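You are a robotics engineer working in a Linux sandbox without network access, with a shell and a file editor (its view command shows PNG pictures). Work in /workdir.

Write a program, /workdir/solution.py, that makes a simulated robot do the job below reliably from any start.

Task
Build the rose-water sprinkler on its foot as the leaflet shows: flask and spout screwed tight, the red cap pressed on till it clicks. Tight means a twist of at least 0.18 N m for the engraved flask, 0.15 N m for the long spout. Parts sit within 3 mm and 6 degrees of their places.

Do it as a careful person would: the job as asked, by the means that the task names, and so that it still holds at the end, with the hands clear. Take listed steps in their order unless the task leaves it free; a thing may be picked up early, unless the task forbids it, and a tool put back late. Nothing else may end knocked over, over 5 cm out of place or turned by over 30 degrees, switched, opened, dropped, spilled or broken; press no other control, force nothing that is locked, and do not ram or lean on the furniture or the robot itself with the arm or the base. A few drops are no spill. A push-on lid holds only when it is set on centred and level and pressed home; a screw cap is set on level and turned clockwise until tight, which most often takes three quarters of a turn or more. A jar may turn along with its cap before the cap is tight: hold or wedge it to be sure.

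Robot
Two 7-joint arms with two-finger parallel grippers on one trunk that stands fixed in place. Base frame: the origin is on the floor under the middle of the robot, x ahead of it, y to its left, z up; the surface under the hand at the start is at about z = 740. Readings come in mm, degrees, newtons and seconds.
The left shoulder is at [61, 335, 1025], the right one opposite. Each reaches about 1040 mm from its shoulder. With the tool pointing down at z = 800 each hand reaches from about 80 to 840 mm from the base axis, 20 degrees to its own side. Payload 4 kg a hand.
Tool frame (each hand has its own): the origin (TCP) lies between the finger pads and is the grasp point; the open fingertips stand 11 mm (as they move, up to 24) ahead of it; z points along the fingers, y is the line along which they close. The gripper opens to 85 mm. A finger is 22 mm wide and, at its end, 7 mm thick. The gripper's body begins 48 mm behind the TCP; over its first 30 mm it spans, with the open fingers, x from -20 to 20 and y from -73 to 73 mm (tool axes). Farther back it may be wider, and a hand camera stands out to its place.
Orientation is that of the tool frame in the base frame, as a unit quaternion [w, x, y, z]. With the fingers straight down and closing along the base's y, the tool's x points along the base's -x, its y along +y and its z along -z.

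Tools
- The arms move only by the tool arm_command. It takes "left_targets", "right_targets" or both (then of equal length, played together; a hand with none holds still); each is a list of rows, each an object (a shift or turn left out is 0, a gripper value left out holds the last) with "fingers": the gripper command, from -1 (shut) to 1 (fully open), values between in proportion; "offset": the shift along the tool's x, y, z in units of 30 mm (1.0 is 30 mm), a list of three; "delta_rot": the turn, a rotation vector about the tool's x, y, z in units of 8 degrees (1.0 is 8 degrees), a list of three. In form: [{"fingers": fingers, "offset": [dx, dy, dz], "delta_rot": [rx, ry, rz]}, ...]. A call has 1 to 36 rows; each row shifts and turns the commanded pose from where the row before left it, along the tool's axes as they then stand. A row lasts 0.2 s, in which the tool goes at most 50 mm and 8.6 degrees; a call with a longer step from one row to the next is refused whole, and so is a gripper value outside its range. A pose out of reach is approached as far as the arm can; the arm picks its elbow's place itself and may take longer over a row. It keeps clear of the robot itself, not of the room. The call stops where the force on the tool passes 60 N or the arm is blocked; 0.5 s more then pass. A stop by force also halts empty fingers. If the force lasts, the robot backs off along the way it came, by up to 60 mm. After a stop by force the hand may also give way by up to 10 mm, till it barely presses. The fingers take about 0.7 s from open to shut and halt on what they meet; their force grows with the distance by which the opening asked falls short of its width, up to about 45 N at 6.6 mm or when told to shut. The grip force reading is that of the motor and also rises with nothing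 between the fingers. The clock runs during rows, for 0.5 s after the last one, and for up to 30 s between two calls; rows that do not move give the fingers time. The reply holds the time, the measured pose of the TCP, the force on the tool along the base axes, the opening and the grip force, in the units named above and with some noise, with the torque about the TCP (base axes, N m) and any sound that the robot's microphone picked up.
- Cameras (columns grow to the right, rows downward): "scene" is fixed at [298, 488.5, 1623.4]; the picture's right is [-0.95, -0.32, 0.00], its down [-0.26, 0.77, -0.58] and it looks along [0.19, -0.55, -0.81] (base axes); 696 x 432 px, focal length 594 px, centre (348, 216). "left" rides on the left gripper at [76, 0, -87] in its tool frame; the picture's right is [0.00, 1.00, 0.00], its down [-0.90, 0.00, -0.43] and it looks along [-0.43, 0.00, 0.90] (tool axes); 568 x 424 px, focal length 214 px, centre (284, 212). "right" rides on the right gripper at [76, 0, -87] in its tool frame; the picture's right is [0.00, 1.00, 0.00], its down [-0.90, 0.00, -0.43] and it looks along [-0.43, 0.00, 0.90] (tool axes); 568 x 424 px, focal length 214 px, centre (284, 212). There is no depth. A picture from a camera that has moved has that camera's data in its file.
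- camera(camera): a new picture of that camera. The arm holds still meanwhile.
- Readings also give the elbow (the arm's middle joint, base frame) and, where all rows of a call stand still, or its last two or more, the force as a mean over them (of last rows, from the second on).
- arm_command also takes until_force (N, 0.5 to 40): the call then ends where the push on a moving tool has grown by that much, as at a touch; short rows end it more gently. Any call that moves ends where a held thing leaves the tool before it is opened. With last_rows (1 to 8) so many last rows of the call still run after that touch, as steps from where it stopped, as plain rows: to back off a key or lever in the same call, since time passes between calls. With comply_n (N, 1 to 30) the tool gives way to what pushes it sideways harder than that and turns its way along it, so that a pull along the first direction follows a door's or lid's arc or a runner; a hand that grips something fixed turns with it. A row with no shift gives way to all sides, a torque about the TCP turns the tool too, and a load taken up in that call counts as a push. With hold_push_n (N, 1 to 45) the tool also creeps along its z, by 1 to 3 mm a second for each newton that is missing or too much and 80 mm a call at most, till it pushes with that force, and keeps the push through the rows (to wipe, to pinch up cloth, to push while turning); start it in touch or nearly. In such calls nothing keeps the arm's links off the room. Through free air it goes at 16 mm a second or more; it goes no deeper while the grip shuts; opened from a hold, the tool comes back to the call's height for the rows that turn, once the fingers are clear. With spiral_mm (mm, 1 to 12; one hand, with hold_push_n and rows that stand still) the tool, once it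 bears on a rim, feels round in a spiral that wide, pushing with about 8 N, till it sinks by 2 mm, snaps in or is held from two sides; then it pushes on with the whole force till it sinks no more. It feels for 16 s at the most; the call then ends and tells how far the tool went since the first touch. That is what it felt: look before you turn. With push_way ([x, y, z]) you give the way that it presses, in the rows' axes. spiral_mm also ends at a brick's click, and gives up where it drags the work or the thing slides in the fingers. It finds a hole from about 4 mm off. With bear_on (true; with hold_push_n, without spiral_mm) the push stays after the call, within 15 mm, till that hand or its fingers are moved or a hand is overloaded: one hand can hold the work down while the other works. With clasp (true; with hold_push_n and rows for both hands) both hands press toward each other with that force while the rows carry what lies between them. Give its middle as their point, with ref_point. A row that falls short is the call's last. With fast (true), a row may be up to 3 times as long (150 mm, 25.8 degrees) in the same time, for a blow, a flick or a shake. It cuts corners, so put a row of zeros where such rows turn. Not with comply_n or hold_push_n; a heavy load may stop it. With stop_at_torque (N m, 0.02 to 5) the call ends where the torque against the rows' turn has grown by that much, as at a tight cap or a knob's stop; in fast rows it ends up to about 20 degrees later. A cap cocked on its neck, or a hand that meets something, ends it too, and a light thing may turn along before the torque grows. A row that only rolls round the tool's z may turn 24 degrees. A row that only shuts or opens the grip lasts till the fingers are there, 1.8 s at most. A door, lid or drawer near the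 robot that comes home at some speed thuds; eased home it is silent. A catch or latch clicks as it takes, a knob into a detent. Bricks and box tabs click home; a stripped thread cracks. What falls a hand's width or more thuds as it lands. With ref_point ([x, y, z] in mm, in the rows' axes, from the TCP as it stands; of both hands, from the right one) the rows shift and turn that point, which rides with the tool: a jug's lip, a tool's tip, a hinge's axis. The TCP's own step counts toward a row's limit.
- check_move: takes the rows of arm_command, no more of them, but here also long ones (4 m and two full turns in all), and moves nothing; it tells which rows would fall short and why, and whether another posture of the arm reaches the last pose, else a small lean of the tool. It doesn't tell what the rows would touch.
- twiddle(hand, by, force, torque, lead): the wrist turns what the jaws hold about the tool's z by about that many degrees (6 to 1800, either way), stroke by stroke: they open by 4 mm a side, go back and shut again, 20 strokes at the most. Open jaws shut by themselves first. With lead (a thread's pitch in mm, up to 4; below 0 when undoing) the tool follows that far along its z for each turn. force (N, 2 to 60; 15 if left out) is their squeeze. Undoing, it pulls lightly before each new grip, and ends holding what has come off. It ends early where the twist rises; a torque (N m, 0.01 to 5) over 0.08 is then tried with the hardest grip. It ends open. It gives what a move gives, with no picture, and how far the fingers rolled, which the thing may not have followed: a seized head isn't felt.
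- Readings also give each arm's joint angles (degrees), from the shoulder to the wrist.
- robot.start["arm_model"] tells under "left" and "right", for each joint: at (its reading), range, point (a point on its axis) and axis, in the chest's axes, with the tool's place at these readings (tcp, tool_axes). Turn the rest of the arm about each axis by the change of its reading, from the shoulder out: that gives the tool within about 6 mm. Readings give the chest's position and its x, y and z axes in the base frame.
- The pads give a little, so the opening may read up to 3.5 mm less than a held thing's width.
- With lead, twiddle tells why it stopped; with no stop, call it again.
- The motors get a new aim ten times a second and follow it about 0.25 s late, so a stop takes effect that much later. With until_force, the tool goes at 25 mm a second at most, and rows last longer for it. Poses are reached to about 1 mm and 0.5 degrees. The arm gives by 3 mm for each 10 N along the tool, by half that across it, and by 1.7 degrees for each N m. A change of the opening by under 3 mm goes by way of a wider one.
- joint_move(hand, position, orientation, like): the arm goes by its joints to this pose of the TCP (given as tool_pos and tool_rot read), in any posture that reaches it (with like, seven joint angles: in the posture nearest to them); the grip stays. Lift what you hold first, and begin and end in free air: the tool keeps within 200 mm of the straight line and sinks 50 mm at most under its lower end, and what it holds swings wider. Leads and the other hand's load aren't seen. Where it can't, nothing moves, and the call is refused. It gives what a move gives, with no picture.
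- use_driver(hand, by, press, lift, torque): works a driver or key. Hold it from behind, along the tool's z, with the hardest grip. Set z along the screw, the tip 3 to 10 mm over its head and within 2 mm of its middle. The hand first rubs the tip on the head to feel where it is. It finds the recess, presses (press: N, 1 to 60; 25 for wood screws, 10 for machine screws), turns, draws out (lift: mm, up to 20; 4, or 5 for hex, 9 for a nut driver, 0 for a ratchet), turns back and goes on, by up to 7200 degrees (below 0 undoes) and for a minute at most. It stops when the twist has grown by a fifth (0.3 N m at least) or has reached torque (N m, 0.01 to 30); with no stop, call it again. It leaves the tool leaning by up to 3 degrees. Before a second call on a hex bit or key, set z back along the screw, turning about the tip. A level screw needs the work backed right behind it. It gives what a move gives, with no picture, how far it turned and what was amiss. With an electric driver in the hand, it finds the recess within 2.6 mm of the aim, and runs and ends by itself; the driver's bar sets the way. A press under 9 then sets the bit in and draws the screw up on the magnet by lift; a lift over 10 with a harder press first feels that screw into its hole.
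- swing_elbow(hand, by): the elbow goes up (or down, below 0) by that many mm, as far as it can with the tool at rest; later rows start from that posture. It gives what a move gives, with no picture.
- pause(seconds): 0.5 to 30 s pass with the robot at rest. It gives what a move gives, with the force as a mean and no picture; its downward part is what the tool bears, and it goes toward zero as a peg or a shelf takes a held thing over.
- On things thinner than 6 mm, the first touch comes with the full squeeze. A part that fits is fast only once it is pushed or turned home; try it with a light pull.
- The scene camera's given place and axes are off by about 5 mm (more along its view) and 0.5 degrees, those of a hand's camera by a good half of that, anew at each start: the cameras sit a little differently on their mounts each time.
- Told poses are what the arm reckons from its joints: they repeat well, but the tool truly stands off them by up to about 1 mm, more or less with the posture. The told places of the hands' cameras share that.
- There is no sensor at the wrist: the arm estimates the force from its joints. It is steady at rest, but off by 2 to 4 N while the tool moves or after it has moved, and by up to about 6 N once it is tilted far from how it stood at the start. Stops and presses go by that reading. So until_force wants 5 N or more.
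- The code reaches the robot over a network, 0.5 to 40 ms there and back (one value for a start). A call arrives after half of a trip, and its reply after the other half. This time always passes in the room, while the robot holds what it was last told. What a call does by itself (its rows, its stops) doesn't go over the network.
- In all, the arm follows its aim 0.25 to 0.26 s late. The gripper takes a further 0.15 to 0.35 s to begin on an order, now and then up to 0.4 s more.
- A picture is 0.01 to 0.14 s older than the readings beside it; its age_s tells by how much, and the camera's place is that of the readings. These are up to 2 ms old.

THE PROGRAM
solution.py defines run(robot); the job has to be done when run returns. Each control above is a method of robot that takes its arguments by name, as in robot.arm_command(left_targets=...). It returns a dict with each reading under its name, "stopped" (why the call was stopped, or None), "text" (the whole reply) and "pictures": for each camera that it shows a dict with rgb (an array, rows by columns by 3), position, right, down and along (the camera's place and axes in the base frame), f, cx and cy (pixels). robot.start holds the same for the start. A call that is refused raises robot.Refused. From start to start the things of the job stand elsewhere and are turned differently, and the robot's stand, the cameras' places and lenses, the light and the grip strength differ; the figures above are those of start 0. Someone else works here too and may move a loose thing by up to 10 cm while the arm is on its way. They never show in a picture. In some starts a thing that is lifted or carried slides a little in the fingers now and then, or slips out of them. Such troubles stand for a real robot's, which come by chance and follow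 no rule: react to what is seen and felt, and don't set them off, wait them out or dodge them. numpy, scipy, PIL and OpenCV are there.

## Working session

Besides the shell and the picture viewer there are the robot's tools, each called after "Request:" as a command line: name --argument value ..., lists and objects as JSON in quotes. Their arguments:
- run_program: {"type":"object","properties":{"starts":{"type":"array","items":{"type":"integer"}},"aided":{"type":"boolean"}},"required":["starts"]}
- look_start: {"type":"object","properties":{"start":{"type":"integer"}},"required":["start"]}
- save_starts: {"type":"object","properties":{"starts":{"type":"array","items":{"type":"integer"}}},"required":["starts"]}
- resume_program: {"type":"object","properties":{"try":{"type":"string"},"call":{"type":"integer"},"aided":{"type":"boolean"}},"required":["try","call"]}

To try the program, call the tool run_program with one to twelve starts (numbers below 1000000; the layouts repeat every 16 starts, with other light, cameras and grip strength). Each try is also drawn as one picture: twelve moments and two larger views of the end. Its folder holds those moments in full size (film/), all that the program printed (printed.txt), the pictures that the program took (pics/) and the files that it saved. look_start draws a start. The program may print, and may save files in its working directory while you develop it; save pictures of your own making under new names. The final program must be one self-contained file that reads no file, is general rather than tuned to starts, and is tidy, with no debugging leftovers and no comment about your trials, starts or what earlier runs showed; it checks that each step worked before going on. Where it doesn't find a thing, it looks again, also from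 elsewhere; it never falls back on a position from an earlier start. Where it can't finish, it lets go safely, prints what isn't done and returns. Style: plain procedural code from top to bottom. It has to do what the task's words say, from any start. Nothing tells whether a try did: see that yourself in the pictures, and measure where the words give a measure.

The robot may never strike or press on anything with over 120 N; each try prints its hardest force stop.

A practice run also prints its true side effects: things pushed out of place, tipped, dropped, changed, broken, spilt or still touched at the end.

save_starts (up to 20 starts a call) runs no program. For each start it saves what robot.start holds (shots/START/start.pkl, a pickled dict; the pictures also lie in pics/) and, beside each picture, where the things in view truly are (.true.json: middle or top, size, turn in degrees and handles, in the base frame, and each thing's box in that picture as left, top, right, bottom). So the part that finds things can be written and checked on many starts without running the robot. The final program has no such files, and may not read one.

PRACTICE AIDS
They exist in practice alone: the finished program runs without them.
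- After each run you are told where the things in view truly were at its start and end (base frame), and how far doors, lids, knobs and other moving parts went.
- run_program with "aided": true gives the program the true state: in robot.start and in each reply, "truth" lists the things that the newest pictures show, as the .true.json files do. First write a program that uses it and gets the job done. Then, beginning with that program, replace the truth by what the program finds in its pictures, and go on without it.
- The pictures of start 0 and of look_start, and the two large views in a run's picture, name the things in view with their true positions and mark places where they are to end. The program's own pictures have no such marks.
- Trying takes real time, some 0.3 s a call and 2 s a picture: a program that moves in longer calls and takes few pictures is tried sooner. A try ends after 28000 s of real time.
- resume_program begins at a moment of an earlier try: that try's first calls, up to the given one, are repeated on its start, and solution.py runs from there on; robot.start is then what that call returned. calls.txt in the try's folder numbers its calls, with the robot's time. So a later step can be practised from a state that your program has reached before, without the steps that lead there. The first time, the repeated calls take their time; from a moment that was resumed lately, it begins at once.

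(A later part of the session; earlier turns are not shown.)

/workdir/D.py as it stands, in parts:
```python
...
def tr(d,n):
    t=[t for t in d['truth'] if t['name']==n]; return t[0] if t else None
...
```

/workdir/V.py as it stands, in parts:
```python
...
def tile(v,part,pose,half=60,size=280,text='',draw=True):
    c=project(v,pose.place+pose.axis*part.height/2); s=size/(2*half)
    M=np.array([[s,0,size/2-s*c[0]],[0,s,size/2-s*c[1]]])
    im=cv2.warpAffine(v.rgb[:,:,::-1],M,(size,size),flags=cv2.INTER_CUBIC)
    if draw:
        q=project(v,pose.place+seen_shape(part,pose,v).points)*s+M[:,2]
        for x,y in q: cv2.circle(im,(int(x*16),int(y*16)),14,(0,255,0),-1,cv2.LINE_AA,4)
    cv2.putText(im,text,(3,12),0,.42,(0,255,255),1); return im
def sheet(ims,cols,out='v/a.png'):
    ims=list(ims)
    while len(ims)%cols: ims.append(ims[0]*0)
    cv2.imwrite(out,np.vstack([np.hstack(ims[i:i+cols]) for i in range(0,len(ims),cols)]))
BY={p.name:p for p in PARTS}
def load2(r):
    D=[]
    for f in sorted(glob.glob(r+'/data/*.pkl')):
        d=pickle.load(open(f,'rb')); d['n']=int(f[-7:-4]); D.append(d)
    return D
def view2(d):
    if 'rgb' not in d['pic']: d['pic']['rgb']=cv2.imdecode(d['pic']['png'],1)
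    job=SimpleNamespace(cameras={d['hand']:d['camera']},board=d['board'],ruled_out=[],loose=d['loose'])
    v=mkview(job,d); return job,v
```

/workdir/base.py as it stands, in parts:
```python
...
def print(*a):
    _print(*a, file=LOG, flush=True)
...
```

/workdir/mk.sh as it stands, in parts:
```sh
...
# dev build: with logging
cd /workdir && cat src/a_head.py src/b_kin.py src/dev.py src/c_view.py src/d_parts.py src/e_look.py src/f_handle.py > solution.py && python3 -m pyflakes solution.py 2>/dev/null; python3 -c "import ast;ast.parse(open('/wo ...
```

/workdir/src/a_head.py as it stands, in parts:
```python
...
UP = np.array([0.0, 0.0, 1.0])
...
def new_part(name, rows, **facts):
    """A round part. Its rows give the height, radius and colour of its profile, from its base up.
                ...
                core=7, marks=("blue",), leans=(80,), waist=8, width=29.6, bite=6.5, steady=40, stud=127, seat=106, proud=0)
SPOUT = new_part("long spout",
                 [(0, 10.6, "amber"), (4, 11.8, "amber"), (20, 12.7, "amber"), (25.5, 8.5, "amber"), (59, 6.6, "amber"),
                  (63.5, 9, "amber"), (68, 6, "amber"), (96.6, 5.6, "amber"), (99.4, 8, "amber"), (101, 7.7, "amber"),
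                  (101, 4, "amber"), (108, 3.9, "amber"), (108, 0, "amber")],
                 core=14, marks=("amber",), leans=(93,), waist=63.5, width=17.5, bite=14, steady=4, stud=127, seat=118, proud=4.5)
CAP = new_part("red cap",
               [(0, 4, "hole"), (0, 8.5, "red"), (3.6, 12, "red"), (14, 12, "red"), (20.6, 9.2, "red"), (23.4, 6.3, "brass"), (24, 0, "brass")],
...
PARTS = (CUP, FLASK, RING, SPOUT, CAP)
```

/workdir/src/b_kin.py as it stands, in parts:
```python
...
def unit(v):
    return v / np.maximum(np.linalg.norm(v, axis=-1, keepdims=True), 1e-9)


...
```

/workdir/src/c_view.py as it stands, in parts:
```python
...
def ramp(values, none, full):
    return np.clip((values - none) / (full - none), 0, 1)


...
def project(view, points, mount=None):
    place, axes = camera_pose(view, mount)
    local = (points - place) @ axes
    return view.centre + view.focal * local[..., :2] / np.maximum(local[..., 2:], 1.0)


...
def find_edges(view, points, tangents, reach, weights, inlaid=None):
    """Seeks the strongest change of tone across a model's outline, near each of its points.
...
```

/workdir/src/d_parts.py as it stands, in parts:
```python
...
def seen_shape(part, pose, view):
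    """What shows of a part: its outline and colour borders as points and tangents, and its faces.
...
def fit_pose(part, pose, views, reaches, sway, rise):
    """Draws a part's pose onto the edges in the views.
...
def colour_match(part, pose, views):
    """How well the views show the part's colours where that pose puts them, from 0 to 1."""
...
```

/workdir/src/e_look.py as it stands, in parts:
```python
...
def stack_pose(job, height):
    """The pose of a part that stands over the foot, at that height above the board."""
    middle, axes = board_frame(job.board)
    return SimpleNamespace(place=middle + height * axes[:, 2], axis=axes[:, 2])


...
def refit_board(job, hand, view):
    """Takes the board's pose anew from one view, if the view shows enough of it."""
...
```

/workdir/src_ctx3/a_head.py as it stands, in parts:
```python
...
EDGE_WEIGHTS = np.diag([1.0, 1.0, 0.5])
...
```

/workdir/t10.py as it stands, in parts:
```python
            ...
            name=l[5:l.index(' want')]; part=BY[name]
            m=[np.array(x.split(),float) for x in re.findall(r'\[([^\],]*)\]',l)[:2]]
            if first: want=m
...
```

```bash
cd /workdir && OMP_NUM_THREADS=1 python3 t10.py 'runs/013_*' 2>&1 | tail -60; cp -r src src_ctx4
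```

```text
32 cup   ref  seen-want [0.1 0.7 0.9] true-want [-0.3 -0.3  0.1] ax [-1. -0.  0.] 0.79 
32 cup   hov  seen-want [ 1.5  1.  -1.4] true-want [-0.6  0.6  0.4] ax [ 1. -0.  0.] 0.67 DIFF seen [ 1.4  0.3 -2.3] true [-0.3  0.9  0.3]
32 flask ref  seen-want [ 0.7 -0.3  0. ] true-want [ 1.5  0.4 -0.6] ax [ 0. -0.  0.] 0.51 
32 flask hov  seen-want [0.4 0.  0.2] true-want [ 1.  -0.4  0.2] ax [1. 0. 0.] 0.51 DIFF seen [-0.3  0.3  0.1] true [-0.4 -0.8  0.8]
32 ring  ref  seen-want [ 0.9 -1.2 -0.3] true-want [ 0.8 -0.2 -0.5] ax [ 0. -0.  0.] 0.65 
32 ring  hov  seen-want [ 0.4 -1.2  0.1] true-want [ 0.5 -0.3 -0.6] ax [ 0. -0.  0.] 0.77 DIFF seen [-0.6 -0.   0.3] true [-0.4 -0.1 -0.1]
32 spout ref  seen-want [-3.7  2.8  1.7] true-want [ 0.3 -0.2  0.1] ax [2. 4. 0.] 0.37 
32 spout hov  seen-want [0.7 2.2 0.7] true-want [-0.2  0.2 -0.5] ax [0. 3. 0.] 0.56 DIFF seen [ 4.4 -0.6 -1. ] true [-0.5  0.4 -0.6]
32 cap   ref  seen-want [ 1.6  0.3 -2.6] true-want [ 1.5 -0.1 -0.6] ax [1. 0. 0.] 0.58 
32 cap   hov  seen-want [ 1.4  0.  -2.1] true-want [1.8 0.3 0. ] ax [-0.  0.  0.] 0.62 DIFF seen [-0.2 -0.3  0.5] true [0.3 0.4 0.6]
34 cup   ref  seen-want [ 1.7  0.8 -0.9] true-want [ 0.3  0.5 -0.1] ax [ 0. -0.  0.] 0.63 
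34 cup   hov  seen-want [ 1.7  1.1 -0.9] true-want [0.8 0.1 0.2] ax [ 0. -0.  0.] 0.48 DIFF seen [0.  0.3 0. ] true [ 0.5 -0.4  0.3]
34 flask ref  seen-want [-0.5 -0.   0.2] true-want [0.4 0.2 0.1] ax [ 0.  0. -2.] 0.53 
34 flask hov  seen-want [-0.3 -0.3  0.5] true-want [ 0.1 -0.2  0.6] ax [ 0.  0. -2.] 0.40 DIFF seen [ 0.2 -0.2  0.3] true [-0.3 -0.4  0.5]
34 flask ref  seen-want [-0.8 -0.5 -0.1] true-want [-0.4 -0.2  0.1] ax [ 0. -1.  0.] 0.43 
34 flask hov  seen-want [ 0.1  0.4 -0.6] true-want [-0.6  0.1 -0.8] ax [-0. -0. -0.] 0.58 DIFF seen [ 0.9  0.9 -0.5] true [-0.2  0.2 -0.8]
34 flask ref  seen-want [0.3 0.2 0. ] true-want [-1.9 -0.3  0.3] ax [0. 0. 0.] 0.48 
34 flask hov  seen-want [ 0.6  0.7 -0.4] true-want [-1.4 -1.2 -0.2] ax [ 1. -0.  0.] 0.46 DIFF seen [ 0.2  0.5 -0.4] true [ 0.5 -0.9 -0.5]
34 ring  ref  seen-want [0.1 0.3 0.8] true-want [-0.8 -0.6 -0. ] ax [-0. -0.  0.] 0.75 
34 ring  hov  seen-want [-0.   0.7  0.6] true-want [-0.5 -1.  -0.2] ax [ 0. -0.  0.] 0.76 DIFF seen [-0.1  0.4 -0.3] true [ 0.2 -0.3 -0.2]
34 spout ref  seen-want [-1.2  0.7  1.2] true-want [-1.   0.3  0. ] ax [ 1. -0.  0.] 0.54 
34 spout hov  seen-want [ 0.4  2.8 -0.9] true-want [-0.8  0.4  0.2] ax [-1.  3.  0.] 0.33 DIFF seen [ 1.6  2.1 -2.1] true [0.2 0.1 0.2]
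34 cap   ref  seen-want [ 1.1 -0.9 -0.1] true-want [ 0.3  0.5 -0.4] ax [ 0. -0. -0.] 0.37 
34 cap   hov  seen-want [ 3.5  1.  -3.3] true-want [2.5 1.3 0.3] ax [-0.  0.  0.] 0.29 DIFF seen [ 2.4  1.9 -3.2] true [2.2 0.8 0.7]
34 cap   ref  seen-want [-0.5  0.2 -0.1] true-want [ 0.6  0.2 -0.1] ax [ 0. -0.  0.] 0.63 
34 cap   hov  seen-want [ 0.6  0.3 -1.3] true-want [ 0.2  0.7 -0.6] ax [-1. -0.  0.] 0.49 DIFF seen [ 1.1  0.  -1.2] true [-0.4  0.4 -0.5]
40 cup   ref  seen-want [ 0.8  0.8 -0.9] true-want [-1.4  0.8  0.1] ax [0. 0. 0.] 0.71 
40 cup   hov  seen-want [ 0.5  0.6 -0.5] true-want [-0.9  0.9  0.5] ax [0. 0. 0.] 0.65 DIFF seen [-0.2 -0.1  0.3] true [0.5 0.1 0.4]
40 flask ref  seen-want [-3.9  1.2  3.7] true-want [0.6 0.1 0.7] ax [-3. -1.  2.] 0.36 
40 flask hov  seen-want [-1.2 -0.5  1.5] true-want [ 1.9 -0.2  0.7] ax [-2. -0.  1.] 0.36 DIFF seen [ 2.7 -1.8 -2.2] true [ 1.3 -0.3  0. ]
40 flask ref  seen-want [ 0.4 -0.4 -1. ] true-want [ 1.5 -0.9 -1.1] ax [ 0. -0.  1.] 0.44 
40 flask hov  seen-want [1.7 0.5 1.7] true-want [ 1.5  0.9 -0.8] ax [ 1. -0.  2.] 0.53 DIFF seen [1.3 0.9 2.7] true [-0.   1.7  0.3]
40 flask ref  seen-want [ 0.2 -0.2 -1.1] true-want [-0.9 -0.2 -1.1] ax [ 0. -0.  0.] 0.51 
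40 flask hov  seen-want [ 0.  -0.5 -1. ] true-want [-0.6 -0.5 -1.2] ax [ 0. -1.  0.] 0.51 DIFF seen [-0.1 -0.4  0.1] true [ 0.3 -0.3 -0.1]
40 ring  ref  seen-want [-1.6 -1.7  1.3] true-want [0.5 0.2 0.9] ax [-1.  2.  1.] 0.48 
40 ring  hov  seen-want [-3.2 -0.8  5.5] true-want [-0.7 -0.5  0.6] ax [ 1.  0. -1.] 0.35 DIFF seen [-1.6  0.9  4.2] true [-1.2 -0.7 -0.3]
40 ring  ref  seen-want [-1.2  0.2  0.9] true-want [-0.9  0.2 -0.5] ax [0. 0. 0.] 0.78 
40 ring  hov  seen-want [-0.4  0.1  3.6] true-want [-0.9 -0.3  2.5] ax [-0. -0.  0.] 0.71 DIFF seen [ 0.9 -0.1  2.7] true [ 0.  -0.5  3. ]
40 ring  hov  seen-want [-0.3  0.2  3.1] true-want [-0.2  0.1  3. ] ax [-0.  0.  0.] 0.74 DIFF seen [ 0.9 -0.   2.2] true [ 0.6 -0.1  3.5]
40 ring  hov  seen-want [-0.1  0.1  2.6] true-want [-0.6 -0.2  1.9] ax [-0. -0.  0.] 0.67 DIFF seen [ 1.1 -0.1  1.7] true [ 0.3 -0.4  2.4]
40 spout ref  seen-want [-2.9 -0.6  3.1] true-want [0.2 0.2 0.2] ax [4. 1. 0.] 0.35 
40 spout hov  seen-want [ 0.5 -0.1  0.1] true-want [ 0.  -0.5 -0.2] ax [-1. -0.  0.] 0.63 DIFF seen [ 3.4  0.5 -3. ] true [-0.1 -0.7 -0.4]
40 cap   ref  seen-want [ 0.8 -0.8 -2.9] true-want [ 0.7 -0.7 -0.6] ax [-0. -0.  0.] 0.74 
40 cap   hov  seen-want [ 1.5 -1.1 -0.9] true-want [ 1.1 -0.4  2.3] ax [0. 0. 0.] 0.77 DIFF seen [ 0.7 -0.3  2. ] true [0.4 0.3 2.9]
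40 cap   hov  seen-want [ 1.3 -0.8 -0.8] true-want [ 0.5 -0.6  2.2] ax [-0.  0.  0.] 0.74 DIFF seen [ 0.5 -0.   2. ] true [-0.2  0.1  2.8]
40 cap   hov  seen-want [ 0.9 -1.1 -1.2] true-want [ 0.9 -0.2  1.4] ax [-1.  0.  0.] 0.73 DIFF seen [ 0.  -0.2  1.7] true [0.3 0.5 2. ]
41 cup   ref  seen-want [ 0.3 -1.2  0.1] true-want [-1.1  0.3  0. ] ax [-0. -1.  0.] 0.74 
41 cup   hov  seen-want [ 0.3 -0.9 -0.1] true-want [-0.8  0.4 -0.5] ax [-0. -1.  0.] 0.58 DIFF seen [-0.1  0.3 -0.3] true [ 0.3  0.1 -0.5]
41 flask ref  seen-want [ 0.8  1.  -0.3] true-want [ 0.9  0.2 -1.1] ax [ 0. -0.  0.] 0.57 
41 flask hov  seen-want [ 0.8  0.5 -1. ] true-want [ 0.8  0.2 -0.8] ax [1. 0. 0.] 0.51 DIFF seen [ 0.1 -0.4 -0.6] true [-0.1 -0.   0.3]
41 ring  ref  seen-want [ 0.   0.1 -0.6] true-want [-0.5  0.1 -0.5] ax [ 0. -0.  0.] 0.74 
41 ring  hov  seen-want [ 0.1  0.5 -0.3] true-want [-0.5 -0.1 -1.3] ax [ 0. -0.  0.] 0.77 DIFF seen [0.1 0.4 0.3] true [ 0.1 -0.3 -0.8]
41 spout ref  seen-want [-3.8  3.2  0.8] true-want [0.6 0.  0.2] ax [1. 4. 0.] 0.37 
41 spout hov  seen-want [-0.4  2.9 -0.1] true-want [ 0.6 -0.3 -0.2] ax [-1.  4.  0.] 0.39 DIFF seen [ 3.4 -0.3 -0.9] true [ 0.  -0.3 -0.4]
41 cap   ref  seen-want [-0.3  0.1  0.5] true-want [-0.4 -0.2  0.2] ax [ 0. -0. -0.] 0.58 
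41 cap   hov  seen-want [ 1.8 -0.3 -2.4] true-want [-0.7  0.3  0.4] ax [-0. -0.  0.] 0.67 DIFF seen [ 2.  -0.3 -2.9] true [-0.4  0.5  0.2]
```

View /workdir/v/a.png

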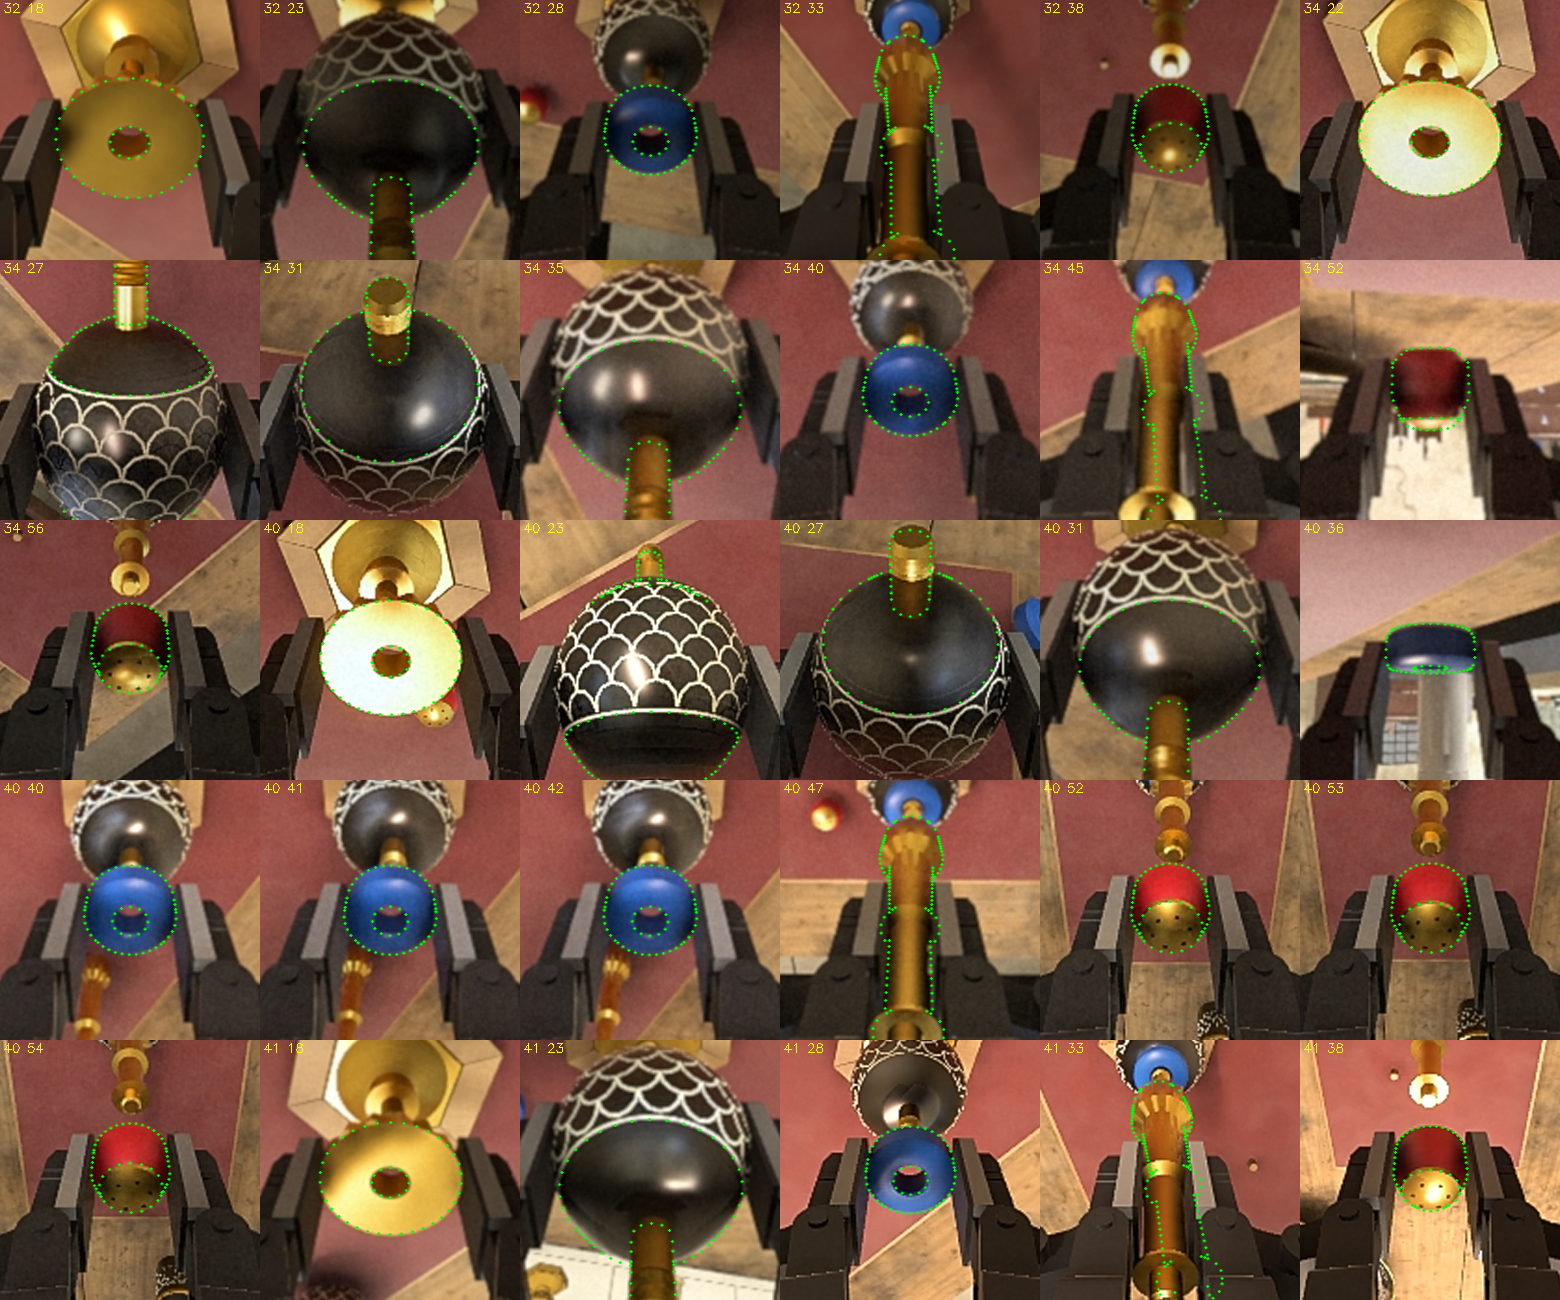

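```bash
cd /workdir && ls runs/013_start32 && grep -v -E "peak|fits|^travel|   stopped|Mz|turned" runs/013_start32/log.txt | cut -c1-260 | sed -n '/===== long/,$p' | head -50; cat D.py
```

```text
calls.txt
data
film
film.png
log.txt
pics
printed.txt
solution.py
===== long spout 302.2
pic 30 right t 317.7
pic 31 right t 324.5
close long spout 2 mid [ 566.1 -169.9  806. ] tilt 0 az 0 merit 0.69 TRUE [565.0, -170.0, 806.0] tilt 0
plan long spout right stage 0 grips 63 [2.7 4.2 4.3 4.3 4.9 5.4 5.4 5.8]
gripped long spout 14.8 43.1 pitch 0 334.5
pic 32 right t 334.5
hold long spout want [ 0.   0.  73.7] [  0.    0.  -57.3] seen [-5.2 -0.3 73.7] [  0.    0.  -57.3] 0.36 true ('mid', array([ 0.3, -0.2, 19.8]), 'tilt', 1) w 14.8
pic 33 right t 338.1
   board [ 0.6 -1.   0.  -0.  -0.1] 78.0
hold long spout want [ 0.   0.  73.7] [  0.    0.  -57.3] seen [ 0.9 -0.1 73.8] [  0.3   2.5 -57.2] 0.53 true ('mid', array([-0.2,  0.2, 19.2]), 'tilt', 1) w 14.8
lowered long spout above rest -0.2 [0.0, -1.5, 0.8] stopped in row 5 (right hand): the force on the tool changed by as much as was asked; the commanded pose now lies on the row's line, as far along as t
twiddle long spout [514.6 -19.6 944.2] fingers rolled: 940.0 | strokes: 6 ('TRUE', [515.0, -20.0, 924.0], 'yaw', 65.0, 'tilt', 0, 'flask yaw', -144.0)
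twiddle long spout [514.6 -19.2 943.8] fingers rolled: 144.0 | strokes: 3 | stopped: the twist at the wrist rose to the torque asked for ('TRUE', [515.0, -20.0, 924.0], 'yaw', -84.0, 'tilt', 0, 'flask yaw', -143.0)
bulb 25.6 43.2
pic 34 right t 505.5
   board [-0.5  1.3 -0.  -0.  -0. ] 109.0
on stack long spout miss 0.1 mid [515.5 -19.8 924. ] tilt 0 az -121 merit 0.51 TRUE [515.0, -20.0, 924.0] tilt 0
===== red cap 505.5
pic 35 left t 520.7
pic 36 left t 527.5
close red cap 2 mid [418.9  46.4 764. ] tilt 0 az 0 merit 0.53 TRUE [419.0, 45.0, 764.0] tilt 0
plan red cap left stage 0 grips 45 [3.8 5.  5.3 5.5 5.4 6.8 6.6 6.5]
gripped red cap 24.8 42.9 pitch 0 535.5
pic 37 left t 535.5
hold red cap want [ 0.   0.  26.9] [  0.    0.  -57.3] seen [-0.3 -0.1 26.9] [  0.    0.  -57.3] 0.39 true ('mid', array([ 1.5, -0.1, 14.3]), 'tilt', 0) w 24.8
pic 38 left t 540.4
   board [0.2 0.2 0.  0.  0. ] 79.0
hold red cap want [ 0.   0.  26.9] [  0.    0.  -57.3] seen [ 0.1  0.3 26.9] [ -0.2   0.2 -57.3] 0.45 true ('mid', array([ 1.8,  0.3, 14.9]), 'tilt', 0) w 24.8
lowered red cap above rest -0.3 [-0.5, -0.5, 0.3] stopped in row 6 (left hand): the force on the tool changed by as much as was asked; the commanded pose now lies on the row's line, as far along as th
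press 13 [514.8 -18.6 996.4] [-1.8, 0.5, 12.4] heard: snap
pic 39 left t 549.9
   board [-0.1  0.5 -0.  -0.   0. ] 103.0
on stack red cap miss 1.4 mid [514.9 -18.9 982. ] tilt 0 az 143 merit 0.63 TRUE [515.0, -20.0, 982.0] tilt 0
import pickle,glob,numpy as np,cv2
RUNS=sorted(glob.glob('runs/01[12]_start*'),key=lambda r:int(r.split('start')[1]))
def load(r): return [pickle.load(open(f,'rb')) for f in sorted(glob.glob(r+'/data/*.pkl'))]
def tr(d,n):
    t=[t for t in d['truth'] if t['name']==n]; return t[0] if t else None
def proj(p,X):
    v=X-p['position']; z=v@p['along']; return np.stack([p['cx']+p['f']*(v@p['right'])/z,p['cy']+p['f']*(v@p['down'])/z],-1)
```

```bash
cd /workdir && cat > t11.py <<'EOF'
exec(open('V.py').read())
log=lambda *a:None
ims=[]
for r,ns in (('32',(32,33)),('34',(44,45)),('40',(46,47)),('41',(32,33))):
    D={d['n']:d for d in load2('runs/013_start'+r)}
    for n in ns:
        d=D[n]; job,v=view2(d); p,R=d['pose']
        pose=SimpleNamespace(place=p+R@[0,0,73.7],axis=R@[0,0,-1.])
        c=project(v,pose.place+pose.axis*70); s=4
        M=np.array([[s,0,110-s*c[0]],[0,s,400-s*c[1]]])
        rgb=(v.rgb[:,:,::-1]*(0.75+0.25*v.open[...,None])).astype(np.uint8)
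        im=cv2.warpAffine(rgb,M,(220,900),flags=cv2.INTER_CUBIC)
        q=project(v,pose.place+seen_shape(SPOUT,pose,v).points)*s+M[:,2]
        for x,y in q: cv2.circle(im,(int(x*16),int(y*16)),14,(0,255,0),-1,cv2.LINE_AA,4)
        ims.append(im)
sheet(ims,8)
EOF
OMP_NUM_THREADS=1 python3 t11.py
```

```text
(no output)
```

View /workdir/v/a.png

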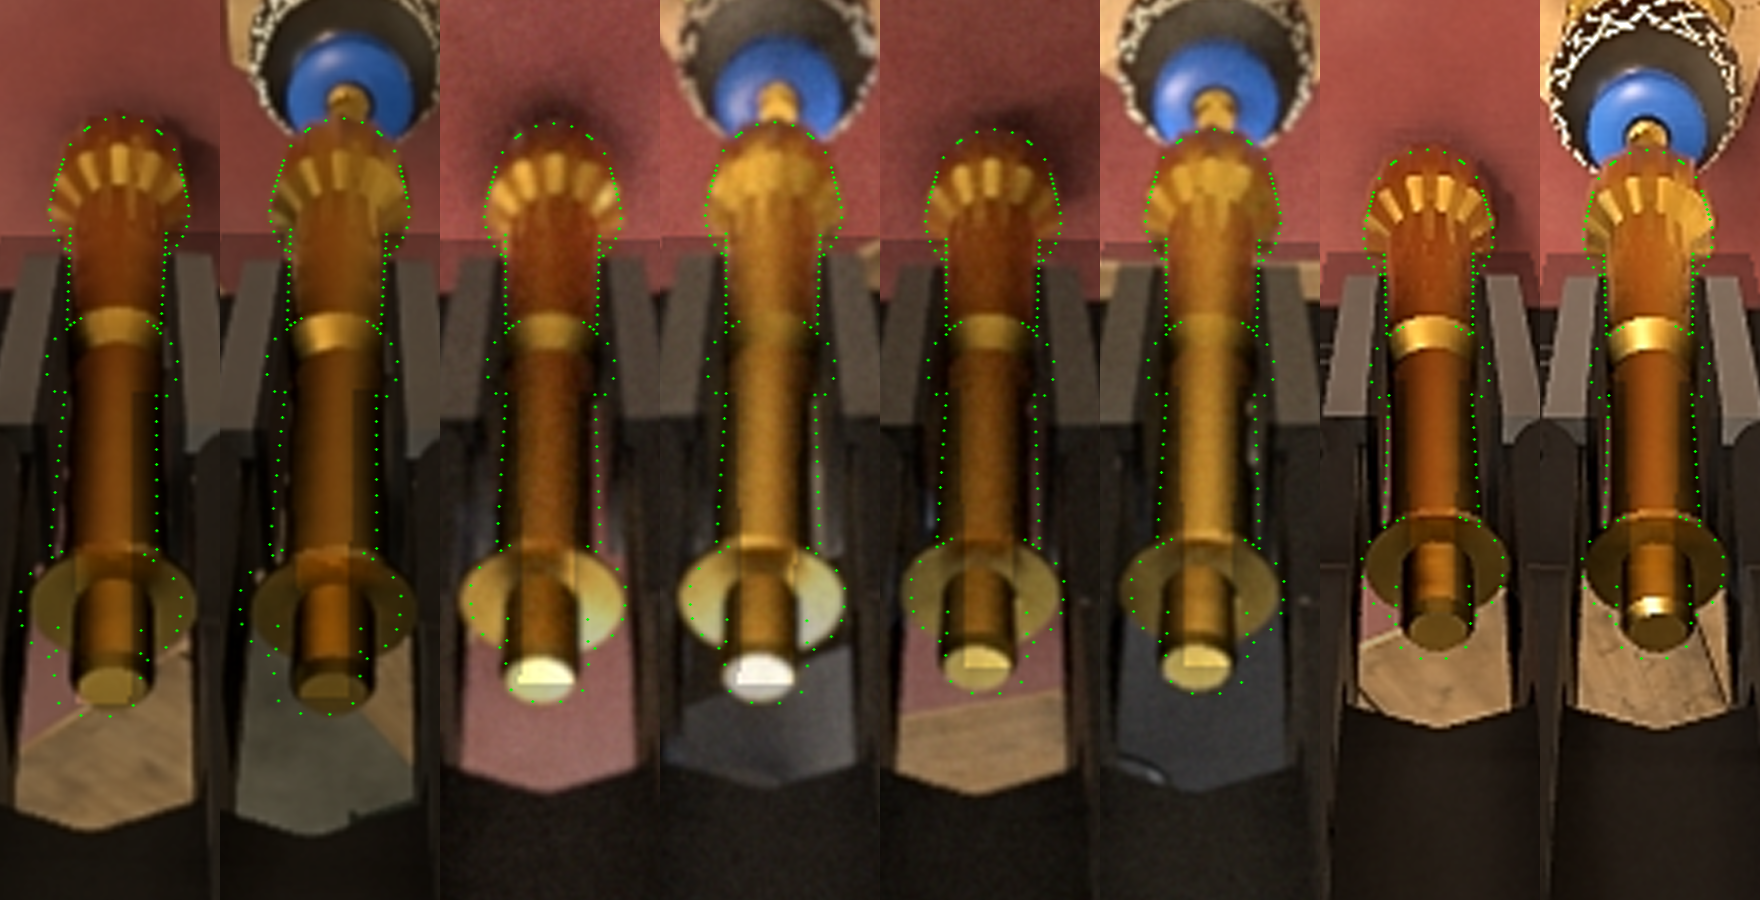

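```bash
cd /workdir && cat > t12.py <<'EOF'
exec(open('V.py').read())
log=lambda *a:None
import re
def outline_match(part,pose,view):
    shape=seen_shape(part,pose,view); points=pose.place+shape.points
    edges,normals,strength=find_edges(view,points,shape.tangents,2,EDGE_WEIGHTS,shape.inlaid)
    miss=np.linalg.norm(edges-project(view,points),axis=1)
    return np.mean(ramp(strength,0.04,0.25)*np.exp(-miss**2/1.5))
def scan(part,pose,view,way,offs):
    s=[];c=[]
    for o in offs:
        p=SimpleNamespace(place=pose.place+o*way,axis=pose.axis)
        s.append(outline_match(part,p,view)); c.append(colour_match(part,p,[view]))
    return np.array(s),np.array(c)
import matplotlib; matplotlib.use('Agg'); import matplotlib.pyplot as plt
fig,axs=plt.subplots(2,5,figsize=(18,8))
for r in sorted(glob.glob(sys.argv[1])):
    D={d['n']:d for d in load2(r)}; n=None
    for l in open(r+'/log.txt'):
        if l.startswith('pic'): n=int(l.split()[1])
        if l.startswith('gripped'): first=True
        if l.startswith('hold'):
            name=l[5:l.index(' want')]; part=BY[name]
            m=[np.array(x.split(),float) for x in re.findall(r'\[([^\],]*)\]',l)[:2]]
            if first: want=m
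            d=D[n]; job,v=view2(d); p,R=d['pose']; v.open[:]=1
            t=tr(d,name); tm=(np.array(t['centre'])-p)@R; wm=want[0]+unit(want[1])*part.height/2
            k=PARTS.index(part)
            if first:
                pose=SimpleNamespace(place=p+R@want[0],axis=R@unit(want[1]))
                way=unit(np.cross(UP,R[:,1])); offs=np.arange(-6,6.1,.4)
                s,c=scan(part,pose,v,way,offs); o=offs[(s*c).argmax()]; place=want[0]+o*way@R
                print(r[-2:],'%-5s'%name.split()[1],'ref x %.1f (%.1f)'%(o,offs[s.argmax()]),'true %.1f'%((tm-wm)@R.T@way),'%.2f'%(s*c).max())
                axs[0,k].plot(offs,s*c); t0=tm
            else:
                pose=SimpleNamespace(place=p+R@place,axis=R@unit(want[1])); offs=np.arange(-6,14,.4)
                s,c=scan(part,pose,v,-UP,offs); o=offs[(s*c).argmax()]
                print('            slide %.1f (%.1f)'%(o,offs[s.argmax()]),'true %.1f'%((tm-t0)@R.T@-UP),'%.2f'%(s*c).max())
                axs[1,k].plot(offs,s*c)
            first=False
plt.tight_layout(); plt.savefig('v/a.png',dpi=80)
EOF
time OMP_NUM_THREADS=1 python3 t12.py 'runs/013_*'
```

```text
Traceback (most recent call last):
  File "/workdir/t12.py", line 15, in <module>
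    import matplotlib; matplotlib.use('Agg'); import matplotlib.pyplot as plt
    ^^^^^^^^^^^^^^^^^
ModuleNotFoundError: No module named 'matplotlib'

real	0m0.410s
user	0m0.374s
sys	0m0.036s
```

```bash
cd /workdir && python3 - <<'EOF'
s=open('t12.py').read()
s=s.replace("import matplotlib; matplotlib.use('Agg'); import matplotlib.pyplot as plt\nfig,axs=plt.subplots(2,5,figsize=(18,8))","""
IM=np.full((600,1500,3),255,np.uint8)
def plot(i,k,x,y):
    pts=np.c_[k*300+(x+6)*14+5,i*300+290-y*300].astype(np.int32); cv2.polylines(IM,[pts],False,tuple(int(c) for c in np.random.randint(0,200,3)),1,cv2.LINE_AA)
    cv2.line(IM,(k*300+89,i*300),(k*300+89,i*300+290),(200,200,200))
""").replace("axs[0,k].plot(","plot(0,k,").replace("axs[1,k].plot(","plot(1,k,").replace("plt.tight_layout(); plt.savefig('v/a.png',dpi=80)","cv2.imwrite('v/a.png',IM)")
open('t12.py','w').write(s)
EOF
time OMP_NUM_THREADS=1 python3 t12.py 'runs/013_*'
```

```text
32 cup   ref x 0.4 (0.8) true -0.3 0.63
            slide 0.0 (0.0) true 0.3 0.57
32 flask ref x 0.8 (0.8) true 1.5 0.51
            slide 0.0 (0.0) true 0.8 0.56
32 ring  ref x 0.8 (0.8) true 0.8 0.41
            slide -0.4 (-0.4) true -0.1 0.47
32 spout ref x 0.4 (0.8) true 0.3 0.36
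            slide 0.0 (0.0) true -0.6 0.36
32 cap   ref x -0.4 (-0.4) true 1.5 0.52
            slide 0.4 (-0.4) true 0.6 0.53
34 cup   ref x 0.8 (0.8) true 0.3 0.48
            slide 0.0 (0.0) true 0.3 0.32
34 flask ref x -0.4 (-0.4) true 0.4 0.43
            slide 0.0 (0.0) true 0.4 0.32
34 flask ref x -0.8 (0.4) true -0.3 0.26
            slide 0.8 (0.8) true -0.2 0.48
34 flask ref x 0.8 (0.8) true -1.9 0.48
            slide 0.0 (0.0) true -0.5 0.34
34 ring  ref x 0.8 (0.8) true -0.8 0.65
            slide 0.0 (0.0) true -0.2 0.53
34 spout ref x 0.4 (0.4) true -1.0 0.38
            slide 0.4 (0.4) true 0.2 0.41
34 cap   ref x 0.8 (0.8) true 0.0 0.39
            slide 0.8 (0.8) true 2.1 0.36
34 cap   ref x -0.4 (-0.4) true 0.6 0.59
            slide 0.8 (-0.8) true -0.5 0.51
40 cup   ref x 0.0 (0.0) true -1.4 0.60
            slide 0.4 (0.0) true 0.4 0.48
40 flask ref x 2.0 (2.0) true 0.9 0.33
            slide 2.4 (2.4) true -0.7 0.32
40 flask ref x 1.6 (1.6) true 1.8 0.39
            slide -2.0 (-2.0) true 0.2 0.31
40 flask ref x -0.4 (-0.4) true -0.9 0.48
            slide -0.4 (-0.4) true -0.1 0.38
40 ring  ref x -1.2 (-1.2) true 0.3 0.35
            slide 1.2 (0.8) true -1.0 0.32
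40 ring  ref x -0.4 (-0.4) true -0.9 0.70
            slide 4.0 (4.0) true 3.0 0.78
            slide 3.2 (3.2) true 3.5 0.76
            slide 3.2 (3.2) true 2.4 0.72
40 spout ref x 0.0 (0.0) true 0.2 0.41
            slide 2.4 (2.4) true -0.4 0.41
40 cap   ref x -0.8 (-0.8) true 0.7 0.45
            slide 3.6 (3.6) true 2.9 0.35
            slide 2.0 (2.0) true 2.8 0.45
            slide 0.8 (0.8) true 2.0 0.40
41 cup   ref x 0.8 (0.8) true -1.1 0.42
            slide -0.8 (-0.8) true -0.5 0.44
41 flask ref x 0.4 (0.4) true 0.9 0.26
            slide 0.8 (0.8) true 0.3 0.38
41 ring  ref x -0.4 (-0.4) true -0.5 0.79
            slide 0.4 (0.4) true -0.8 0.70
41 spout ref x 1.2 (1.2) true 0.6 0.49
            slide 0.0 (0.0) true -0.4 0.47
41 cap   ref x 0.4 (0.0) true -0.4 0.66
            slide -0.4 (-0.4) true 0.1 0.69
real	0m6.050s
user	0m5.926s
sys	0m0.078s
```

View /workdir/v/a.png

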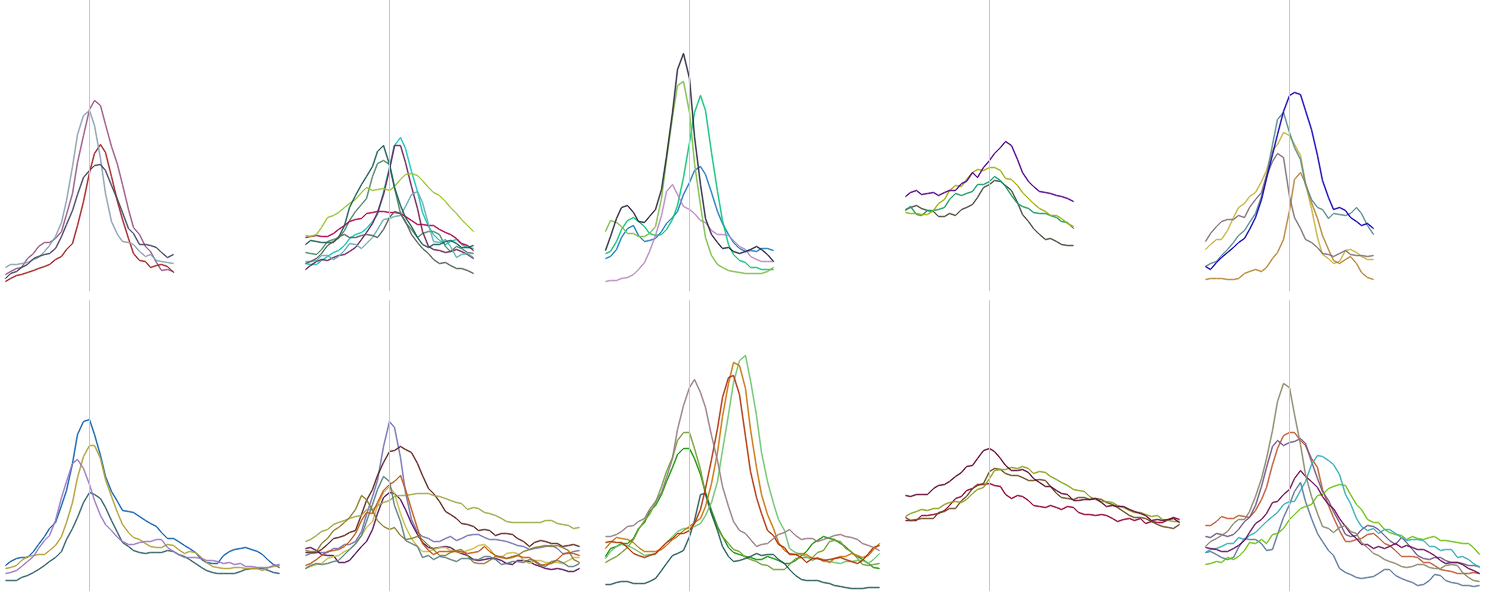

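```bash
cd /workdir && python3 - <<'EOF'
s=open('src/a_head.py').read()
old=s[s.index('SPOUT = new_part'):s.index('CAP = new_part')]
new='''SPOUT = new_part("long spout",
                 [(0, 10.6, "amber"), (4, 11.8, "amber"), (20, 12.7, "amber"), (25.5, 8.3, "amber"), (59, 6.3, "amber"),
                  (63.5, 7.4, "amber"), (67, 5.8, "amber"), (96.6, 5.4, "amber"), (99.4, 7.9, "amber"), (101, 7.7, "amber"),
                  (101, 3.8, "amber"), (107, 3.8, "amber"), (108, 3, "amber"), (108, 0, "amber")],
                 core=14, marks=("amber",), leans=(93,), waist=63.5, width=14.7, bite=14, steady=4, stud=127, seat=118, proud=4.5)
'''
open('src/a_head.py','w').write(s.replace(old,new))
s=open('t12.py').read()
s=s.replace("def outline_match(part,pose,view):","def outline_match(part,pose,view,way):").replace("outline_match(part,p,view)","outline_match(part,p,view,way)")
s=s.replace("return np.mean(ramp(strength,0.04,0.25)*np.exp(-miss**2/1.5))","w=abs(np.sum((project(view,points+way)-project(view,points))*normals,1))+1e-6\n    return np.average(ramp(strength,0.04,0.25)*np.exp(-miss**2/1.5),weights=w)")
s=s.replace("plot(0,k,offs,s*c)","plot(0,k,offs,s)").replace("plot(1,k,offs,s*c)","plot(1,k,offs,s)")
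open('t12.py','w').write(s)
EOF
time OMP_NUM_THREADS=1 python3 t12.py 'runs/013_*' | grep -A1 -E "spout|cap|flask"
```

```text
32 flask ref x 0.8 (0.8) true 1.5 0.55
            slide 0.0 (0.0) true 0.8 0.58
--
32 spout ref x 1.2 (1.2) true 0.3 0.44
            slide -1.6 (-1.6) true -0.6 0.39
32 cap   ref x 0.0 (0.0) true 1.5 0.55
            slide -0.4 (-0.8) true 0.6 0.60
--
34 flask ref x -0.4 (-0.4) true 0.4 0.40
            slide 0.0 (0.0) true 0.4 0.26
34 flask ref x -1.2 (-1.2) true -0.3 0.28
            slide 0.0 (0.0) true -0.2 0.46
34 flask ref x 0.4 (0.4) true -1.9 0.52
            slide 0.4 (0.4) true -0.5 0.41
--
34 spout ref x -1.2 (-1.2) true -1.0 0.37
            slide 0.8 (0.8) true 0.2 0.41
34 cap   ref x 0.8 (0.8) true 0.0 0.47
            slide 0.8 (0.8) true 2.1 0.32
34 cap   ref x -0.4 (-0.4) true 0.6 0.67
            slide -0.8 (-0.8) true -0.5 0.55
--
40 flask ref x 2.0 (2.0) true 0.9 0.34
            slide 0.8 (0.4) true -0.7 0.30
40 flask ref x 1.6 (1.6) true 1.8 0.40
            slide -2.0 (-2.0) true 0.2 0.32
40 flask ref x -0.4 (-0.4) true -0.9 0.53
            slide -0.4 (-0.4) true -0.1 0.46
--
40 spout ref x -0.8 (-0.8) true 0.2 0.40
            slide 0.4 (0.4) true -0.4 0.38
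40 cap   ref x -0.8 (-0.8) true 0.7 0.55
            slide 3.2 (3.2) true 2.9 0.46
--
41 flask ref x 0.4 (0.4) true 0.9 0.37
            slide 0.8 (0.8) true 0.3 0.40
--
41 spout ref x 1.2 (1.2) true 0.6 0.51
            slide -0.4 (-0.4) true -0.4 0.57
41 cap   ref x 0.0 (0.0) true -0.4 0.65
            slide 0.0 (0.0) true 0.1 0.69
real	0m5.895s
user	0m5.814s
sys	0m0.072s
```

View /workdir/v/a.png

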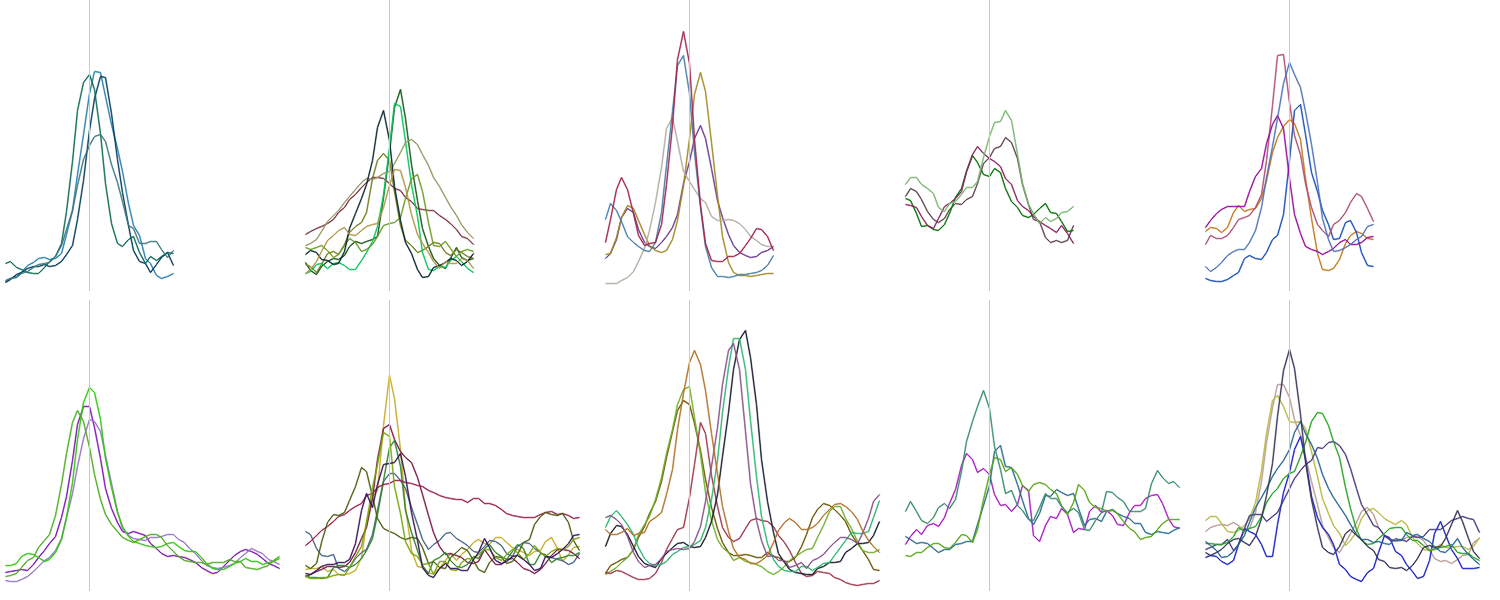

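```bash
cd /workdir && cat > t13.py <<'EOF'
exec(open('V.py').read())
log=lambda *a:None
TIP=new_part('tip',[(0,7.9,'brass'),(1.6,7.7,'brass'),(1.6,3.8,'brass'),(7.6,3.8,'brass'),(8.6,3,'brass'),(8.6,0,'brass')],core=4,seat=217.4)
ims=[]
for r in sorted(glob.glob(sys.argv[1])):
    D={d['n']:d for d in load2(r)}; n=None; first=True
    for l in open(r+'/log.txt'):
        if l.startswith('pic'): n=int(l.split()[1])
        if l.startswith('gripped'): first=True
        if l.startswith('lowered red') : print('   ',l[:40])
        if l.startswith('hold red'):
            if first: first=False; continue
            d=D[n]; job,v=view2(d); p,R=d['pose']
            if p[2]<950: continue
            job.cameras[d['hand']].board=job.board; refit_board(job,d['hand'],v)
            b=stack_pose(job,226).place
            f=fit_pose(TIP,stack_pose(job,TIP.seat),[v],(6,4,3,2,2),0.3,0.2)
            g=fit_pose(SPOUT,stack_pose(job,SPOUT.seat),[v],(6,4,3,2,2),1,0.2)
            print(r[-2:],n,'tip-board',(f.place+8.6*f.axis-b)@R,'%.2f'%f.support,'spout-board',(g.place+108*g.axis-b)@R,'%.2f'%g.support,'board',b,'true',tr(d,'long spout')['centre'])
            ims+=[tile(v,TIP,stack_pose(job,TIP.seat),22,260,r[-2:]+' board'),tile(v,TIP,f,22,260,'tip')]
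sheet(ims,6)
EOF
OMP_NUM_THREADS=1 python3 t13.py 'runs/013_*'
```

```text
32 38 tip-board [ 0.78 -0.11 -0.  ] 0.77 spout-board [ 0.7  -0.12  0.  ] 0.50 board [514.5  -18.13 978.  ] true [515.0, -20.0, 924.0]
    lowered red cap above rest -0.3 [-0.5, -
34 56 tip-board [ 1.18 -0.28 -0.  ] 0.82 spout-board [ 1.09 -0.2   0.  ] 0.54 board [514.04  30.81 978.  ] true [515.0, 30.0, 924.0]
    lowered red cap above rest -0.3 [-1.3, -
40 52 tip-board [ 1.54  0.59 -0.  ] 0.75 spout-board [1.54 0.4  0.  ] 0.63 board [464.32 -72.78 978.  ] true [465.0, -70.0, 924.0]
    lowered red cap above rest 8.8 [0.6, 0.8
40 53 tip-board [ 2.07  0.39 -0.01] 0.79 spout-board [ 2.05  0.28 -0.01] 0.64 board [464.52 -73.16 978.  ] true [465.0, -70.0, 924.0]
    lowered red cap above rest 8.7 [-1.0, 0.
40 54 tip-board [ 1.83  0.49 -0.01] 0.78 spout-board [ 1.91  0.38 -0.01] 0.62 board [464.34 -73.13 978.  ] true [465.0, -70.0, 924.0]
    lowered red cap above rest 7.8 [-1.6, 2.
41 38 tip-board [ 1.68 -0.84 -0.3 ] 0.82 spout-board [ 1.76 -0.69 -0.31] 0.67 board [514.06  30.77 978.  ] true [515.0, 30.0, 924.0]
    lowered red cap above rest 5.6 [-1.7, -1
```

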